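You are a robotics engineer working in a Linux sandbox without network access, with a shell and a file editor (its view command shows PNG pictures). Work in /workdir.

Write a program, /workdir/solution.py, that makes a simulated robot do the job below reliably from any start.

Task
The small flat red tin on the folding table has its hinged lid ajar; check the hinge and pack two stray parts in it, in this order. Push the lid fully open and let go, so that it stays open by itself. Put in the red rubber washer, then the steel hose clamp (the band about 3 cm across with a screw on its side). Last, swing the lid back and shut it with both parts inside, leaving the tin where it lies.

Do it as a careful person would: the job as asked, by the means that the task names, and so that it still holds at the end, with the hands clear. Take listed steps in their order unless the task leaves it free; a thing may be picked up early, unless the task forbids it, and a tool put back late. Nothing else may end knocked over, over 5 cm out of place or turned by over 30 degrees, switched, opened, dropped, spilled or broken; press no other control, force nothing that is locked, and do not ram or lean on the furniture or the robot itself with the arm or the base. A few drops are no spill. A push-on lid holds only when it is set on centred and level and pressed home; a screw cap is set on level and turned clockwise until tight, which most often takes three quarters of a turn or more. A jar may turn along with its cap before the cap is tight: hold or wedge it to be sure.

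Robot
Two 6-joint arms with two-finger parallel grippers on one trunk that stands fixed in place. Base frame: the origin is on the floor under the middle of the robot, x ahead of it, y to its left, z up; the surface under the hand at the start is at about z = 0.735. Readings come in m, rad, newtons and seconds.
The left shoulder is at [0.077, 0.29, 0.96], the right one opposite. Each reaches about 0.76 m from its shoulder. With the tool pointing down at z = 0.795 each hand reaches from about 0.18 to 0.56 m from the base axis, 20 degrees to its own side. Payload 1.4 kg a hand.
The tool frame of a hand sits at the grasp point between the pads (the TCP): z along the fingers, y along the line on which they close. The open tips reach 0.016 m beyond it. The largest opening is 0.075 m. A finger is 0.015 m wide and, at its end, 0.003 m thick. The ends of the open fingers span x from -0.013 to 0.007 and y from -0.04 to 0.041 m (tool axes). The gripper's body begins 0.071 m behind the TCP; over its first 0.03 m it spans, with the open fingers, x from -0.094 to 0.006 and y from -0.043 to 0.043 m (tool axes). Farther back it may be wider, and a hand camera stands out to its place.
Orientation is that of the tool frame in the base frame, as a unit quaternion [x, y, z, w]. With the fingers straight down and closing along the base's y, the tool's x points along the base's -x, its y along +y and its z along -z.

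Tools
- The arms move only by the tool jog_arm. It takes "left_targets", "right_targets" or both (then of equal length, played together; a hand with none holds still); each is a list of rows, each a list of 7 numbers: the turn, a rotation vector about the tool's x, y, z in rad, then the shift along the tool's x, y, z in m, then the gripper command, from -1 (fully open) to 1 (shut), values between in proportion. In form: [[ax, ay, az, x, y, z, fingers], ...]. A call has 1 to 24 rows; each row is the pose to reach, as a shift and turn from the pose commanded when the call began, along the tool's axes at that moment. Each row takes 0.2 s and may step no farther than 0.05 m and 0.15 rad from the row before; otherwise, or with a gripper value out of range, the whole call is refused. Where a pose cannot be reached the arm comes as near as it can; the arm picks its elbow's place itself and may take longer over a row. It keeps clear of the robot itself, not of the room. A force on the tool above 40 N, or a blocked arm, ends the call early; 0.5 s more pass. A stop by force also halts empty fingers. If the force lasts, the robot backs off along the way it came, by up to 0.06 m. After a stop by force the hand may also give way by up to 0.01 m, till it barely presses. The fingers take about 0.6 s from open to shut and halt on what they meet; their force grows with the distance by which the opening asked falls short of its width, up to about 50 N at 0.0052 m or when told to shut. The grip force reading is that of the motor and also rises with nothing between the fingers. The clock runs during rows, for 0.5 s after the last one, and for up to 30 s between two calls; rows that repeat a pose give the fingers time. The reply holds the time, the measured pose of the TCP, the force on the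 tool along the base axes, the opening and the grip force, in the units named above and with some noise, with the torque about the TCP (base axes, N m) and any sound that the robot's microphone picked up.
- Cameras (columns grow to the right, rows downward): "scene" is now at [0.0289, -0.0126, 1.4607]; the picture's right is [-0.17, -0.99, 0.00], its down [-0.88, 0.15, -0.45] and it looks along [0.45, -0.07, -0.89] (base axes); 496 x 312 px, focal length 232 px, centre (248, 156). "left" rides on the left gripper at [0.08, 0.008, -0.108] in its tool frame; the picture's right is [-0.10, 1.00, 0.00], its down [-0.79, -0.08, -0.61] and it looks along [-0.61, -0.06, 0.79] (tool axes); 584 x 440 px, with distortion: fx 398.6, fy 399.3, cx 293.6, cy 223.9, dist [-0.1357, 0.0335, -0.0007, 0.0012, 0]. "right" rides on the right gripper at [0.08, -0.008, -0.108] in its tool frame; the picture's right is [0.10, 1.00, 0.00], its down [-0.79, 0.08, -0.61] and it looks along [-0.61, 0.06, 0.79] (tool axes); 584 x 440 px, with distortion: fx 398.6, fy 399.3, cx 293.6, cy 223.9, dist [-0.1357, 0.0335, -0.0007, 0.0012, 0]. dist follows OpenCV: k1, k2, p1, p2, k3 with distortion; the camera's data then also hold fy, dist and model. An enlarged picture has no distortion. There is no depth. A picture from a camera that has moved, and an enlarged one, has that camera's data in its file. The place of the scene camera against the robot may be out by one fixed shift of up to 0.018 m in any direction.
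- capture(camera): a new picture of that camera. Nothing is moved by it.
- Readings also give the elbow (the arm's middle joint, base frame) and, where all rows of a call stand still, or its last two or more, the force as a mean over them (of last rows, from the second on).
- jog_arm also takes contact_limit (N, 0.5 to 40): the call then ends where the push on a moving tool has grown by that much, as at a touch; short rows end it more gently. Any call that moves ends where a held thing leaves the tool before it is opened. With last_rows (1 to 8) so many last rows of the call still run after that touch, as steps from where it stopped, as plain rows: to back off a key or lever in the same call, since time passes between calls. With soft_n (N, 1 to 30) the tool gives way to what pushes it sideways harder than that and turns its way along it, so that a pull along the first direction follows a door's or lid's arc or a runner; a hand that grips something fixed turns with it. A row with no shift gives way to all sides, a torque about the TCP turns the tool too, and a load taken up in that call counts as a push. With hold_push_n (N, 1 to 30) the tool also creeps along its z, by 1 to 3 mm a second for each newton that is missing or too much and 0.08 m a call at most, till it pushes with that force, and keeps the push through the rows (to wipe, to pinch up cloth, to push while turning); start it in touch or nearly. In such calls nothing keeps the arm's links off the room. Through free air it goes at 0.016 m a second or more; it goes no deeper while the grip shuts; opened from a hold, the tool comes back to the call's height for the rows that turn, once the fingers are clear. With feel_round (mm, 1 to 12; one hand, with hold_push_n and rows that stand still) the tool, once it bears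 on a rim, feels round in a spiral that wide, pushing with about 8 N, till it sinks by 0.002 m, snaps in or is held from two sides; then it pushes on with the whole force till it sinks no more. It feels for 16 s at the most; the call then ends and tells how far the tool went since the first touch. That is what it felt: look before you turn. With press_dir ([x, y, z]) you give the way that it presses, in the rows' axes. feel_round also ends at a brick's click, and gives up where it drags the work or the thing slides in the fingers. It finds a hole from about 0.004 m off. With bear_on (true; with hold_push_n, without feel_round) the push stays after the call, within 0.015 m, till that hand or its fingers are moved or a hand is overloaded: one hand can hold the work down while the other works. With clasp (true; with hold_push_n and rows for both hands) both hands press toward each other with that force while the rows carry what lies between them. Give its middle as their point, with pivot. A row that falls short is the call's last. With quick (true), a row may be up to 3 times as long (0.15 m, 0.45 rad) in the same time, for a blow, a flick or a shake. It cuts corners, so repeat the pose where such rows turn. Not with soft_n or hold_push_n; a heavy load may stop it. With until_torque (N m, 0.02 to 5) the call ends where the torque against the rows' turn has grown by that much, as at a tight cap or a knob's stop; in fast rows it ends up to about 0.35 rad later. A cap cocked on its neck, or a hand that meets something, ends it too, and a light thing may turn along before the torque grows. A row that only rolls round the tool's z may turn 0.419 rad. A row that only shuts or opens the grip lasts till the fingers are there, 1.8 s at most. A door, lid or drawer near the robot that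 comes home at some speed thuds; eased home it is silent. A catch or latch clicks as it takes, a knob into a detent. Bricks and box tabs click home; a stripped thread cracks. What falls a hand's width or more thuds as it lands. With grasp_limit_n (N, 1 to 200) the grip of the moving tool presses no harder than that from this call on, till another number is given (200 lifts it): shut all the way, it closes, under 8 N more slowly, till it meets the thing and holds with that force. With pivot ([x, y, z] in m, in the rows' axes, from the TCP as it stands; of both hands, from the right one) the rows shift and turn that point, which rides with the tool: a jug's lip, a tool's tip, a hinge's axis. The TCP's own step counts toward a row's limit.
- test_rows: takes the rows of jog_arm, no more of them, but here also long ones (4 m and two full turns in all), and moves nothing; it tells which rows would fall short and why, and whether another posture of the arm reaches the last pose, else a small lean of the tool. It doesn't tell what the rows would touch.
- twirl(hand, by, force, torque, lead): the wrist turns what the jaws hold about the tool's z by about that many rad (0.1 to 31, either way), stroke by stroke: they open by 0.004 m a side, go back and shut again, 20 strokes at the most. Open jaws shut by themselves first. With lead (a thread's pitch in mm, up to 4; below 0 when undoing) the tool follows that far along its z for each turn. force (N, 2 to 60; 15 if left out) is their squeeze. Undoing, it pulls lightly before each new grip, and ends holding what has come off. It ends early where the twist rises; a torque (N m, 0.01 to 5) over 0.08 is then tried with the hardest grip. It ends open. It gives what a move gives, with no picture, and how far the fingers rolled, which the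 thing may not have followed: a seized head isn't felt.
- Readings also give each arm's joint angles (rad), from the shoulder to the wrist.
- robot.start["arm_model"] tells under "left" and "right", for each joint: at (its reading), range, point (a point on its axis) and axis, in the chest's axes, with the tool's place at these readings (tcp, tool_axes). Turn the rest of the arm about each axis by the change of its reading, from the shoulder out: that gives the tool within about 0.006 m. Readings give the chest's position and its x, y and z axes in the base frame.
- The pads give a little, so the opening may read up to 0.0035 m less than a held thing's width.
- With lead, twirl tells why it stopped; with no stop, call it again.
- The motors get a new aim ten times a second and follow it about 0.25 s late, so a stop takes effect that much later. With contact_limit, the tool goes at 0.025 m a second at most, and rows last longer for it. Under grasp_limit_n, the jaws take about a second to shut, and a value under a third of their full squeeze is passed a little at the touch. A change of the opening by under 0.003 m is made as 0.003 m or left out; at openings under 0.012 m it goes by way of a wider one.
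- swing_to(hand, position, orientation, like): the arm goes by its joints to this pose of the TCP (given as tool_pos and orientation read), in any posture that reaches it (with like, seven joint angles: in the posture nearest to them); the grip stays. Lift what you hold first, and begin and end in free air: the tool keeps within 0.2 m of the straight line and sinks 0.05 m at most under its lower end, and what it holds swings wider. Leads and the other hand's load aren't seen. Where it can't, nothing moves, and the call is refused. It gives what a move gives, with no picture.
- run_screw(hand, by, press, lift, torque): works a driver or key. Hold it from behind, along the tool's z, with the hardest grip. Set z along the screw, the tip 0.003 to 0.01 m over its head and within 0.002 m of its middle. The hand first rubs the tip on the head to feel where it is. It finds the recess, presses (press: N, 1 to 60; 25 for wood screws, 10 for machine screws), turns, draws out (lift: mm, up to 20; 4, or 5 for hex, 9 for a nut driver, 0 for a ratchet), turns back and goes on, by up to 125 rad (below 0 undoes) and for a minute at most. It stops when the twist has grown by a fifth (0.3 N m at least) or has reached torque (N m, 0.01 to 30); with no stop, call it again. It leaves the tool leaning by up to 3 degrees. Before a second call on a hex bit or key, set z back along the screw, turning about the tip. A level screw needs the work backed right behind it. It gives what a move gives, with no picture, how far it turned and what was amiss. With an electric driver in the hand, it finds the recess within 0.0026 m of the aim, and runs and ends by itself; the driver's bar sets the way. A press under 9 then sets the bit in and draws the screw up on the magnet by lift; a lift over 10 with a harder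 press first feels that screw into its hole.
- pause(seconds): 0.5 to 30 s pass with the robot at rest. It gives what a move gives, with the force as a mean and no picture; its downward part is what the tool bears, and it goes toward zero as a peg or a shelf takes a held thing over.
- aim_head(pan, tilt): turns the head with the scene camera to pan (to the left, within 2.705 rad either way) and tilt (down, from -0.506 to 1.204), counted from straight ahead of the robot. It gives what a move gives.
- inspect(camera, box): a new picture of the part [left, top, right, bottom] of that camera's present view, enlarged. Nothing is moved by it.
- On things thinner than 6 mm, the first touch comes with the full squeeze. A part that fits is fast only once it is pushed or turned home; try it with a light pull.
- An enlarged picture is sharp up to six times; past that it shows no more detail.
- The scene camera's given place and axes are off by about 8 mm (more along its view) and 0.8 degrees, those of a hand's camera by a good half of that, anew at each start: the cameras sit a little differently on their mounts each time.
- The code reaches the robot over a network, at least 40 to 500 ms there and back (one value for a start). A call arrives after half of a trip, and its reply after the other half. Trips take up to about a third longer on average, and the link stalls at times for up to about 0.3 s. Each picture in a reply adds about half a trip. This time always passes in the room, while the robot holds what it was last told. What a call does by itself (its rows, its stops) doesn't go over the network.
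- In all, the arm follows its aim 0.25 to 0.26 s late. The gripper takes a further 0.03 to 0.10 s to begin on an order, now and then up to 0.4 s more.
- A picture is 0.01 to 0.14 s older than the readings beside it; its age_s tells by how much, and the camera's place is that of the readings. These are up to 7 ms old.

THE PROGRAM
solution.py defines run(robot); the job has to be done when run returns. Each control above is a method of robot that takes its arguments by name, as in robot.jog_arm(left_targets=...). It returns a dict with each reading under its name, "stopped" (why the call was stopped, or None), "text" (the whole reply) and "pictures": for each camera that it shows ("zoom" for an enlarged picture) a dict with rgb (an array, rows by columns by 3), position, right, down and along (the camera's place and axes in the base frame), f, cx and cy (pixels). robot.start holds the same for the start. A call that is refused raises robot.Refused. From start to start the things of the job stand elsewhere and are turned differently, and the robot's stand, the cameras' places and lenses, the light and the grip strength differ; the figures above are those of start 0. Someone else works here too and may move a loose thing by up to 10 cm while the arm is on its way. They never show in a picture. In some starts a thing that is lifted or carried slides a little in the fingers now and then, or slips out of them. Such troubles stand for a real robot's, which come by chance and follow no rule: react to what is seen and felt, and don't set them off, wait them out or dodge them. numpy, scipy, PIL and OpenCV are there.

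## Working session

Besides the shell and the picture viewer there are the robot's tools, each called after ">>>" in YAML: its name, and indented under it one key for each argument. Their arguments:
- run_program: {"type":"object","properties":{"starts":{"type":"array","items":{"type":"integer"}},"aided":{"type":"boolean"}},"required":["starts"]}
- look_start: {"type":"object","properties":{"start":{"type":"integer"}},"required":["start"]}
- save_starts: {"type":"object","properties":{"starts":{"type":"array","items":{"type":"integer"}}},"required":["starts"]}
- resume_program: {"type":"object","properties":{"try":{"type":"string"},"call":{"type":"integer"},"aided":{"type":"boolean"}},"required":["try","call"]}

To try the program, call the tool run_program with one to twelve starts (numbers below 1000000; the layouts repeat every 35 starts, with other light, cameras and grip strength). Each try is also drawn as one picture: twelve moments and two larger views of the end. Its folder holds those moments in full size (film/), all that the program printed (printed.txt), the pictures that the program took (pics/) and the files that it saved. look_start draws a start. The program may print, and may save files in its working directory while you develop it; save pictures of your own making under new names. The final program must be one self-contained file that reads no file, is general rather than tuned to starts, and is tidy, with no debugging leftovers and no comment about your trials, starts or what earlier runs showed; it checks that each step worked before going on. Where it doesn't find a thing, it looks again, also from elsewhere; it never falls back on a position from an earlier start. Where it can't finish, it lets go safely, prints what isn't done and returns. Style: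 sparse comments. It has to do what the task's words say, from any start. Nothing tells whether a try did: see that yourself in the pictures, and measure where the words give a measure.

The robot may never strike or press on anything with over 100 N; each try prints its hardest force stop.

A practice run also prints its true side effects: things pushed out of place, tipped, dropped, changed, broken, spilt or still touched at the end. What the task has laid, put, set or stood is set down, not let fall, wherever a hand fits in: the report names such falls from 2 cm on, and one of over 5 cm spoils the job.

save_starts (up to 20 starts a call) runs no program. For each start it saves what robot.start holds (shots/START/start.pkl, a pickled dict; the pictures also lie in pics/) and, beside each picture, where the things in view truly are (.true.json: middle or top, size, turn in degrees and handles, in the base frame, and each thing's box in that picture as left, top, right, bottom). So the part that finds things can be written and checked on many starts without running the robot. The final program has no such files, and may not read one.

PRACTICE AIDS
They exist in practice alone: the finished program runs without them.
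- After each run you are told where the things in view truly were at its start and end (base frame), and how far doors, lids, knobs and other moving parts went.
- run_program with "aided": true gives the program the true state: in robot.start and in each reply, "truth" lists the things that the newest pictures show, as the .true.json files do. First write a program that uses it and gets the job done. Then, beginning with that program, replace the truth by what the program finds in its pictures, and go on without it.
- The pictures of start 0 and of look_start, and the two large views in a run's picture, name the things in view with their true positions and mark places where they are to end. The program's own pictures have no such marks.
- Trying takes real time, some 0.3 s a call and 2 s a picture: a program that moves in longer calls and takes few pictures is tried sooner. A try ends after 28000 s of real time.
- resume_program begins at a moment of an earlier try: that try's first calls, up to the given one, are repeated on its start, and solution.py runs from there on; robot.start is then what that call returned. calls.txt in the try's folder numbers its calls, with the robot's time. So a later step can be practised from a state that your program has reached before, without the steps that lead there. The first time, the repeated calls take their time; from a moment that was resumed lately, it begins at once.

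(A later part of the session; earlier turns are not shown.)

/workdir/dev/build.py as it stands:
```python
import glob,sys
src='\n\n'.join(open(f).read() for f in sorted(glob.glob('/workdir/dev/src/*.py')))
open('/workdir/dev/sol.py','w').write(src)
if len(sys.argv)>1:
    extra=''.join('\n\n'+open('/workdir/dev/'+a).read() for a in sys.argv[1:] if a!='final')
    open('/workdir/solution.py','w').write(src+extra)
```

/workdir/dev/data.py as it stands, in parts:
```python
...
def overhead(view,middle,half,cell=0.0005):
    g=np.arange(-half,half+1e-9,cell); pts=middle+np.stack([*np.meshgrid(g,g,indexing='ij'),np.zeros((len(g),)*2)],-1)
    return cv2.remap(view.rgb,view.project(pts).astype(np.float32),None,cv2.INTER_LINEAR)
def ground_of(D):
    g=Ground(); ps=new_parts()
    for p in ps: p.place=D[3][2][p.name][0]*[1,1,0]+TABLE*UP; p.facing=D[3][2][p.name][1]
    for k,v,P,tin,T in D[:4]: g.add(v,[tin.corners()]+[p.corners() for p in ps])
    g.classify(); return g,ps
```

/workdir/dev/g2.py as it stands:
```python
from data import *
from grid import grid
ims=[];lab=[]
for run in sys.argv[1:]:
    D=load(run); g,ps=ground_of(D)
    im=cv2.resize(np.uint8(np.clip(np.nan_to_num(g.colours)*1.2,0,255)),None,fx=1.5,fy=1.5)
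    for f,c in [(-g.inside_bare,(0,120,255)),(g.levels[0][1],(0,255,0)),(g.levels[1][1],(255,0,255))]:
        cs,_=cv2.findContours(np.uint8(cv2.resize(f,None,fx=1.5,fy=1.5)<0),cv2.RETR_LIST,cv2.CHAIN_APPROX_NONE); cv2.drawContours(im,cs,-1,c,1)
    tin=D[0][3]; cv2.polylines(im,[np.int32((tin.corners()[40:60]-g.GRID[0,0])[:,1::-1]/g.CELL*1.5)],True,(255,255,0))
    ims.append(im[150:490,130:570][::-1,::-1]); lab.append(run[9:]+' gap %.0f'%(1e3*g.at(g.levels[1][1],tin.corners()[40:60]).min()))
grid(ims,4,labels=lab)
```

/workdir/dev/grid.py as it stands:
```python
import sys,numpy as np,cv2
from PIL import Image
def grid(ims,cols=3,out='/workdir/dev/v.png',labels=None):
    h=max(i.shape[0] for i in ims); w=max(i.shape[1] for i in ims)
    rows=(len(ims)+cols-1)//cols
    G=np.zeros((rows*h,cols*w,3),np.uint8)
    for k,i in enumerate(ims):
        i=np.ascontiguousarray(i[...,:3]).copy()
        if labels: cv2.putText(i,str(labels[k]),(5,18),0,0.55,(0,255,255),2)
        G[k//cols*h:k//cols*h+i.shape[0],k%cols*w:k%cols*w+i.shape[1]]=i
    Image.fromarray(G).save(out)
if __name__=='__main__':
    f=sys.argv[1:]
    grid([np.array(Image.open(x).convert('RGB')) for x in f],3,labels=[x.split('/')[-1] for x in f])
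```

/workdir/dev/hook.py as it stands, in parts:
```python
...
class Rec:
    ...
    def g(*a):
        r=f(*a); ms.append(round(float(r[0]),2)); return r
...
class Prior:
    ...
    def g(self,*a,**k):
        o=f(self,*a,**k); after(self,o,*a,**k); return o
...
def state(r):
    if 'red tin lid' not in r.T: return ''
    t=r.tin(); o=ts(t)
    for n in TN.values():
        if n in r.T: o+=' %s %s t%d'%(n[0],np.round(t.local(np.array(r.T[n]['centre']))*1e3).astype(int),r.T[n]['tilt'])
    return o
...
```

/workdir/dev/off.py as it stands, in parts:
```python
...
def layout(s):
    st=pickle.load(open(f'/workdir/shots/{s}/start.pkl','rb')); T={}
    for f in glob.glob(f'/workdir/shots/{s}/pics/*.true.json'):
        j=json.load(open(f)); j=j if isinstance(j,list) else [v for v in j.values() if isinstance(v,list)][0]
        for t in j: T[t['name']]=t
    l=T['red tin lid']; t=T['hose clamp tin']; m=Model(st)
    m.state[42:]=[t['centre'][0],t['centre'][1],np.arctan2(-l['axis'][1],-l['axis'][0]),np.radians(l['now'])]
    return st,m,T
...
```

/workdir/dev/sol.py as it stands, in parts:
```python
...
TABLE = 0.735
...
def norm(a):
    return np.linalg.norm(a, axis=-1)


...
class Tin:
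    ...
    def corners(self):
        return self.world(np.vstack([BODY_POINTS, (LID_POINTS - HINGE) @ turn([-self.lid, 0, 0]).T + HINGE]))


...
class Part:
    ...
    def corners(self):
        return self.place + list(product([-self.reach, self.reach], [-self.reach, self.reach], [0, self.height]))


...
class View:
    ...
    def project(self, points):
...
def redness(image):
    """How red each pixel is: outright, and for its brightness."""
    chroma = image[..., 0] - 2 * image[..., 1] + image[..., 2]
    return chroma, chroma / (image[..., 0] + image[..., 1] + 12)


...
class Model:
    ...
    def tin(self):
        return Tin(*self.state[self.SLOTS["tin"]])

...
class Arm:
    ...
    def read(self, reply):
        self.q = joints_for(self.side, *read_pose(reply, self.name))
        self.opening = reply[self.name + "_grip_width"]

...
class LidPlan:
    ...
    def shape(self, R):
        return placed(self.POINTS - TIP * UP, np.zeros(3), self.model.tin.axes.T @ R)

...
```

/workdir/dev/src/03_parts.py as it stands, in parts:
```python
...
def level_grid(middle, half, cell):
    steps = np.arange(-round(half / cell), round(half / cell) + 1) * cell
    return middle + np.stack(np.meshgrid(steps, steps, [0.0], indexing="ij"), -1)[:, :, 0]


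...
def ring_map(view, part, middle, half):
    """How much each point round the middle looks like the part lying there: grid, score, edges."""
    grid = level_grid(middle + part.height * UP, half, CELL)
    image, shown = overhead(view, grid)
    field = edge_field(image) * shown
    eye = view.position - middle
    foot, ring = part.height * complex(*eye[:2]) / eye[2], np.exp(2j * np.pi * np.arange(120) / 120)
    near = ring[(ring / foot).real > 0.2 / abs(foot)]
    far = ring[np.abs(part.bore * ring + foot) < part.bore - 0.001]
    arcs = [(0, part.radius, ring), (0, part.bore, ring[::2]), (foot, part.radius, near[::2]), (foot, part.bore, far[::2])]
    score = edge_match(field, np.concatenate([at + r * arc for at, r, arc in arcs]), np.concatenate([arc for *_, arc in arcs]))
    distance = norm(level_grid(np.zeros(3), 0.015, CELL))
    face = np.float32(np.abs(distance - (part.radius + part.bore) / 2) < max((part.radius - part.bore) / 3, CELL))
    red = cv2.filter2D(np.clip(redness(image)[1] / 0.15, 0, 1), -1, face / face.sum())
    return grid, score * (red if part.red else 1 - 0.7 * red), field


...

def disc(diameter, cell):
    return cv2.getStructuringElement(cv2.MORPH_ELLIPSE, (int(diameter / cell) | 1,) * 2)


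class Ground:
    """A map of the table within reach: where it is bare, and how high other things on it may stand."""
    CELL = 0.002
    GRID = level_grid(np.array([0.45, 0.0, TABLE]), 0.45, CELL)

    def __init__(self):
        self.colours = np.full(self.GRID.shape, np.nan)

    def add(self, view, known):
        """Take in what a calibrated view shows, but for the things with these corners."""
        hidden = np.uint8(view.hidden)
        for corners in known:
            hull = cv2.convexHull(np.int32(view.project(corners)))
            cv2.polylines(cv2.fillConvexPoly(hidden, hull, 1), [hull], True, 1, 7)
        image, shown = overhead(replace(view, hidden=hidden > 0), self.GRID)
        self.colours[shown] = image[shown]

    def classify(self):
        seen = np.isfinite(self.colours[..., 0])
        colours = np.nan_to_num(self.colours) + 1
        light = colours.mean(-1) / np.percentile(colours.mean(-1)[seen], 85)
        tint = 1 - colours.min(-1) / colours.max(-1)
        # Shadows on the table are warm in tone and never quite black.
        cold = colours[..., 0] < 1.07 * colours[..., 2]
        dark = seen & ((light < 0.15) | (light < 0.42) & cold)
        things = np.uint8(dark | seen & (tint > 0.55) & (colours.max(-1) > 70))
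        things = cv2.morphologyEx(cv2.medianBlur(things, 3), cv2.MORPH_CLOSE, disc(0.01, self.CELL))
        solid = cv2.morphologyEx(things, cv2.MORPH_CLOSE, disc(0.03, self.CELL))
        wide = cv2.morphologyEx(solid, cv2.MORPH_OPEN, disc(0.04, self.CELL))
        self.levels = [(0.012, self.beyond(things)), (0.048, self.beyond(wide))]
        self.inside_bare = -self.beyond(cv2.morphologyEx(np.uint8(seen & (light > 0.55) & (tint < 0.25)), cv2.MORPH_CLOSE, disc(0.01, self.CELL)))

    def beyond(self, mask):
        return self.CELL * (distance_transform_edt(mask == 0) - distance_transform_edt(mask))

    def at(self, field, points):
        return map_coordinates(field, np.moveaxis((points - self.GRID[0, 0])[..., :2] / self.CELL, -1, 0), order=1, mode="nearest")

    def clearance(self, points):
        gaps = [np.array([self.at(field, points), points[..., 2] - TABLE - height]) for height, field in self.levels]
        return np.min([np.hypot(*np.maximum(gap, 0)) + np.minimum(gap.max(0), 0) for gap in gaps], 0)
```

View /workdir/dev/v.png

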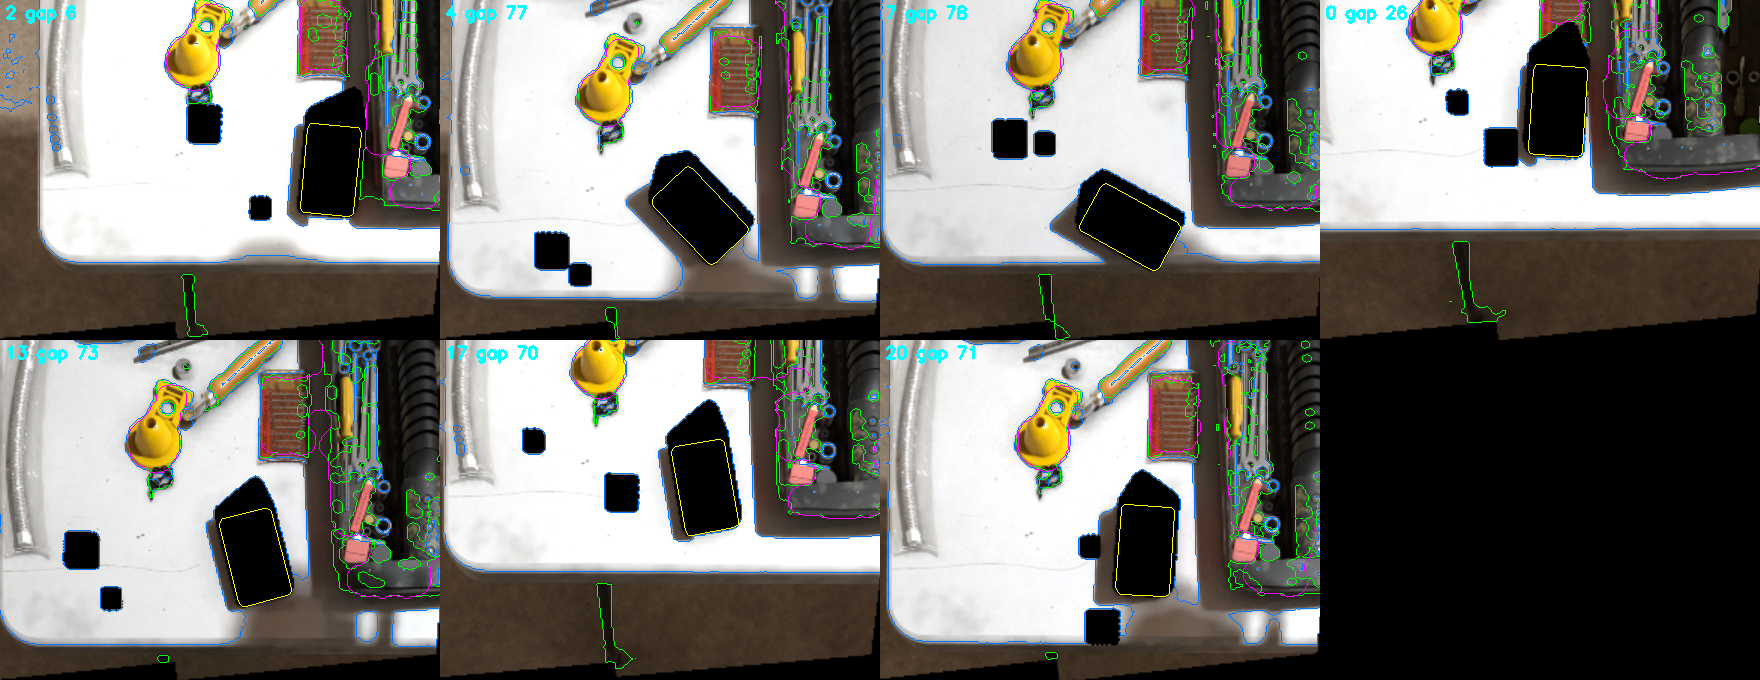

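```bash
cd /workdir/dev && cp -r src src_v2 && python - <<'E'
import re
p='src/03_parts.py'; s=open(p).read()
s=s.replace('''    distance = norm(level_grid(np.zeros(3), 0.015, CELL))
    face = np.float32(np.abs(distance - (part.radius + part.bore) / 2) < max((part.radius - part.bore) / 3, CELL))
    red = cv2.filter2D(np.clip(redness(image)[1] / 0.15, 0, 1), -1, face / face.sum())
    return grid, score * (red if part.red else 1 - 0.7 * red), field
''','''    if part.red:
        distance = norm(level_grid(np.zeros(3), part.radius, CELL))
        face = np.float32(np.abs(distance - (part.radius + part.bore) / 2) < (part.radius - part.bore) / 3)
        score *= cv2.filter2D(np.clip(redness(image)[1] / 0.15, 0, 1), -1, face / face.sum())
    return grid, score, field
''')
i=s.index('def disc(')
s=s[:i]+'''class Ground:
    """A map of the table within reach: where it is bare, and how high other things on it may stand."""
    CELL = 0.002
    GRID = level_grid(np.array([0.45, 0.0, TABLE]), 0.45, CELL)

    def __init__(self):
        self.colours = np.full(self.GRID.shape, np.nan)
        self.levels = self.clutter = self.bare = None

    def add(self, view, tin):
        hidden, hull = np.uint8(view.hidden), cv2.convexHull(np.int32(view.project(tin.corners())))
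        cv2.polylines(cv2.fillConvexPoly(hidden, hull, 1), [hull], True, 1, 7)
        image, shown = overhead(replace(view, hidden=hidden > 0), self.GRID)
        self.colours[shown] = image[shown]

    def smoothed(self, mask, gaps, specks):
        """The mask with gaps up to one width filled, and then without specks up to another."""
        for operation, width in [(cv2.MORPH_CLOSE, gaps), (cv2.MORPH_OPEN, specks)]:
            disc = cv2.getStructuringElement(cv2.MORPH_ELLIPSE, (int(width / self.CELL) | 1,) * 2)
            mask = cv2.morphologyEx(np.uint8(mask), operation, disc)
        return mask

    def classify(self, parts=()):
        seen = np.isfinite(self.colours[..., 0])
        colours = np.nan_to_num(self.colours) + 1
        light = colours.mean(-1) / np.percentile(colours.mean(-1)[seen], 85)
        tint = 1 - colours.min(-1) / colours.max(-1)
        bare = seen & (light > 0.55) & (tint < 0.25)
        for part in parts:
            under = norm(self.GRID - part.place) < part.reach + 0.008
            seen, bare = seen & ~under, bare | under
        # Shadows on the table are warm in tone and never quite black.
        cold = colours[..., 0] < 1.07 * colours[..., 2]
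        dark = cv2.medianBlur(np.uint8(seen & ((light < 0.15) | (light < 0.42) & cold)), 3)
        things = dark | cv2.medianBlur(np.uint8(seen & (tint > 0.55) & (colours.max(-1) > 70)), 3)
        tall = self.smoothed(things, 0.03, 0.04)
        for contour in cv2.findContours(self.smoothed(dark, 0.04, 0.012), cv2.RETR_EXTERNAL, cv2.CHAIN_APPROX_SIMPLE)[0]:
            if cv2.contourArea(contour) * self.CELL**2 > 0.005:
                cv2.fillConvexPoly(tall, cv2.convexHull(contour), 1)
        self.levels = [(0.012, self.beyond(self.smoothed(things, 0.01, 0))), (0.048, self.beyond(tall))]
        self.clutter = self.beyond(tall | self.smoothed(things, 0.024, 0.028))
        self.bare = -self.beyond(self.smoothed(bare, 0.01, 0))

    def beyond(self, mask):
        return self.CELL * (distance_transform_edt(mask == 0) - distance_transform_edt(mask))

    def at(self, field, points):
        cells = np.moveaxis((np.atleast_2d(points) - self.GRID[0, 0])[..., :2] / self.CELL, -1, 0)
        return map_coordinates(field, cells, order=1, mode="nearest").reshape(np.shape(points)[:-1])

    def clearance(self, points):
        gaps = [np.array([self.at(field, points), points[..., 2] - TABLE - height]) for height, field in self.levels]
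        return np.min([np.hypot(*np.maximum(gap, 0)) + np.minimum(gap.max(0), 0) for gap in gaps], 0)
'''
open(p,'w').write(s)
p='data.py'; s=open(p).read()
s=s.replace("g.add(v,[tin.corners()]+[p.corners() for p in ps])","g.add(v,tin)").replace("g.classify(); return","g.classify(ps); return")
open(p,'w').write(s)
p='g2.py'; s=open(p).read()
s=s.replace("(-g.inside_bare,(0,120,255))","(g.clutter,(0,120,255))")
open(p,'w').write(s)
E
export OMP_NUM_THREADS=1; python build.py && python g2.py 014_start2 014_start4 017_start7 017_start0 017_start13 017_start17 017_start20 && python d1.py 014_start2 014_start4 017_start7 017_start0 017_start13 017_start17 017_start20
python - <<'E'
from off import *
A=[]
for s in range(35):
    st,m,T=layout(s); A.append([*m.state[42:44],np.degrees(m.state[44]),*(T.get('new washer') or {'centre':[np.nan]*3})['centre'][:2],*(T.get('hose clamp') or {'centre':[np.nan]*3})['centre'][:2]])
A=np.array(A); print(np.nanmin(A,0),np.nanmax(A,0),np.isnan(A).sum(0))
E
```

```text
washer tile true [0.77 0.78 0.79 0.8  0.8  0.84 0.87 0.87 0.88] 16 false [0.36 0.36 0.36 0.42] err [1.3 1.4 1.5] facing 
washer in tin true [0.73 0.79 0.79 0.79 0.8  0.81 0.83 0.84 0.84] 10 false [0.55 0.56 0.62 0.66] err [1.5 1.7 2.2] facing 
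washer look true [0.79 0.85 0.91 0.91 0.93 0.93] 6 false [0.18 0.22 0.24 0.26] err [1.8 1.9 2.2] facing 
washer near true [0.82 0.83 0.84 0.85 0.85 0.87 0.87 0.9  0.9 ] 10 false [0.42 0.44 0.56 0.59] err [2.1 2.7 2.9] facing 
hose clamp tile true [0.57 0.58 0.58 0.59 0.61 0.65 0.67 0.67 0.68] 23 false [0.71 0.71 0.72 0.72] err [4.1 4.2 4.5] facing [ 9. 71. 71. 71.]
hose clamp in tin true [0.82 0.83 0.85 0.87 0.89] 5 false [0.46 0.46 0.47 0.49] err [3.7 4.1 4.4] facing [2. 2. 3. 4.]
hose clamp look true [0.55 0.63 0.74 0.74 0.77 0.78] 6 false [0.51 0.52 0.53 0.57] err [2.6 3.9 4.9] facing [  1.   2.   3. 156.]
hose clamp near true [0.54 0.64 0.65 0.72 0.73 0.74 0.8  0.84 0.87] 10 false [0.55 0.56 0.57 0.58] err [4.6 4.6 6.4] facing [2. 2. 4. 4.]
t 0.3737492561340332
[   0.331   -0.134 -177.709    0.279   -0.049    0.295   -0.051] [  0.509   0.047 176.566   0.521   0.236   0.552   0.238] [0 0 0 0 0 1 1]
```

View /workdir/dev/v.png

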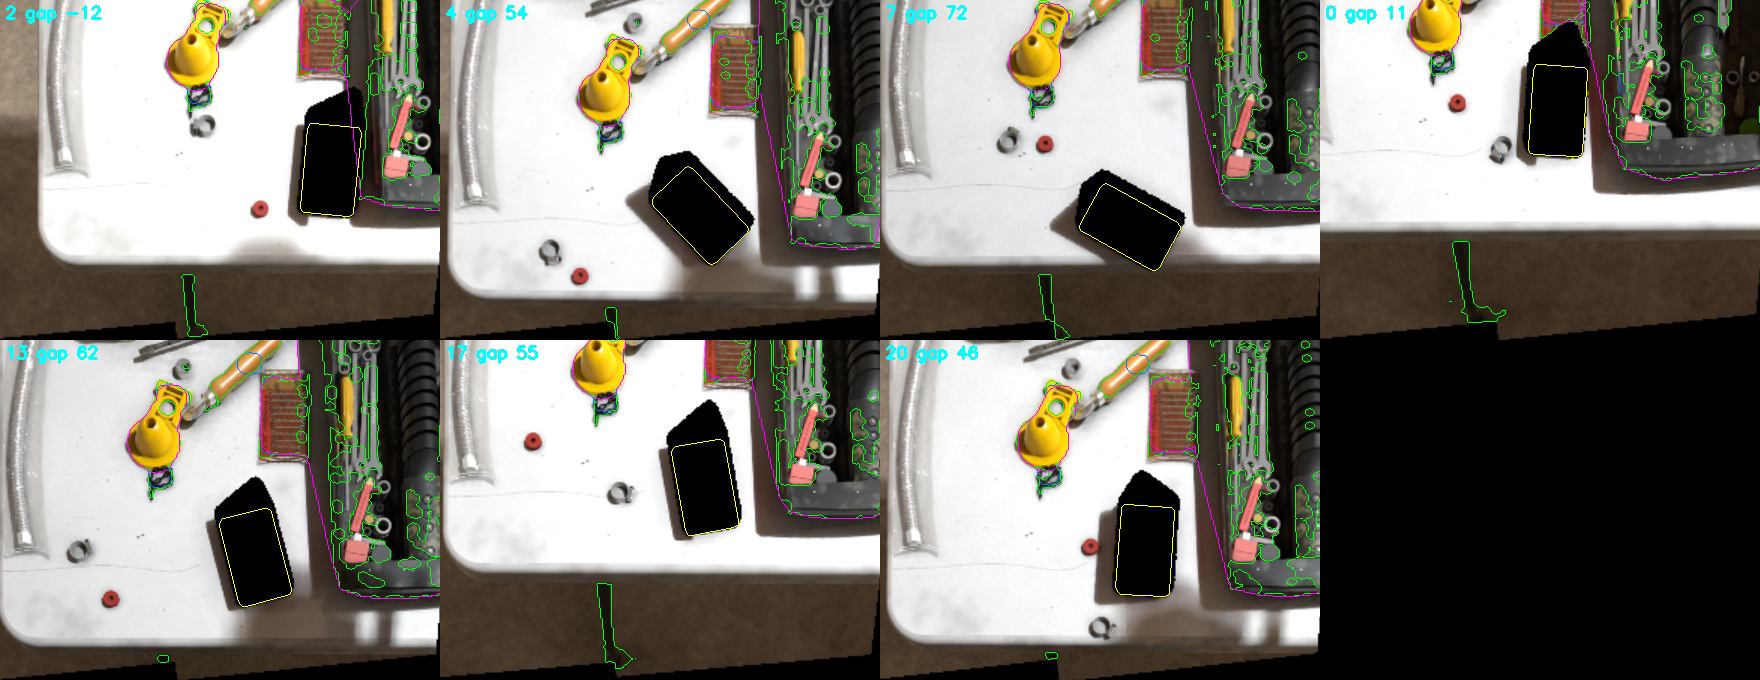

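```bash
cd /workdir/dev && python - <<'E'
p='src/03_parts.py'; s=open(p).read()
a=s.index("        tall = self.smoothed(things, 0.03, 0.04)"); b=s.index("        self.levels = [(0.012")
s=s[:a]+"        tall = self.smoothed(things, 0.03, 0.04) | self.smoothed(dark, 0.08, 0.024)\n"+s[b:]
open(p,'w').write(s)
E
export OMP_NUM_THREADS=1; python build.py && python g2.py 014_start2 014_start4 017_start7 017_start0 017_start13 017_start17 017_start20 && echo ok
```

```text
ok
```

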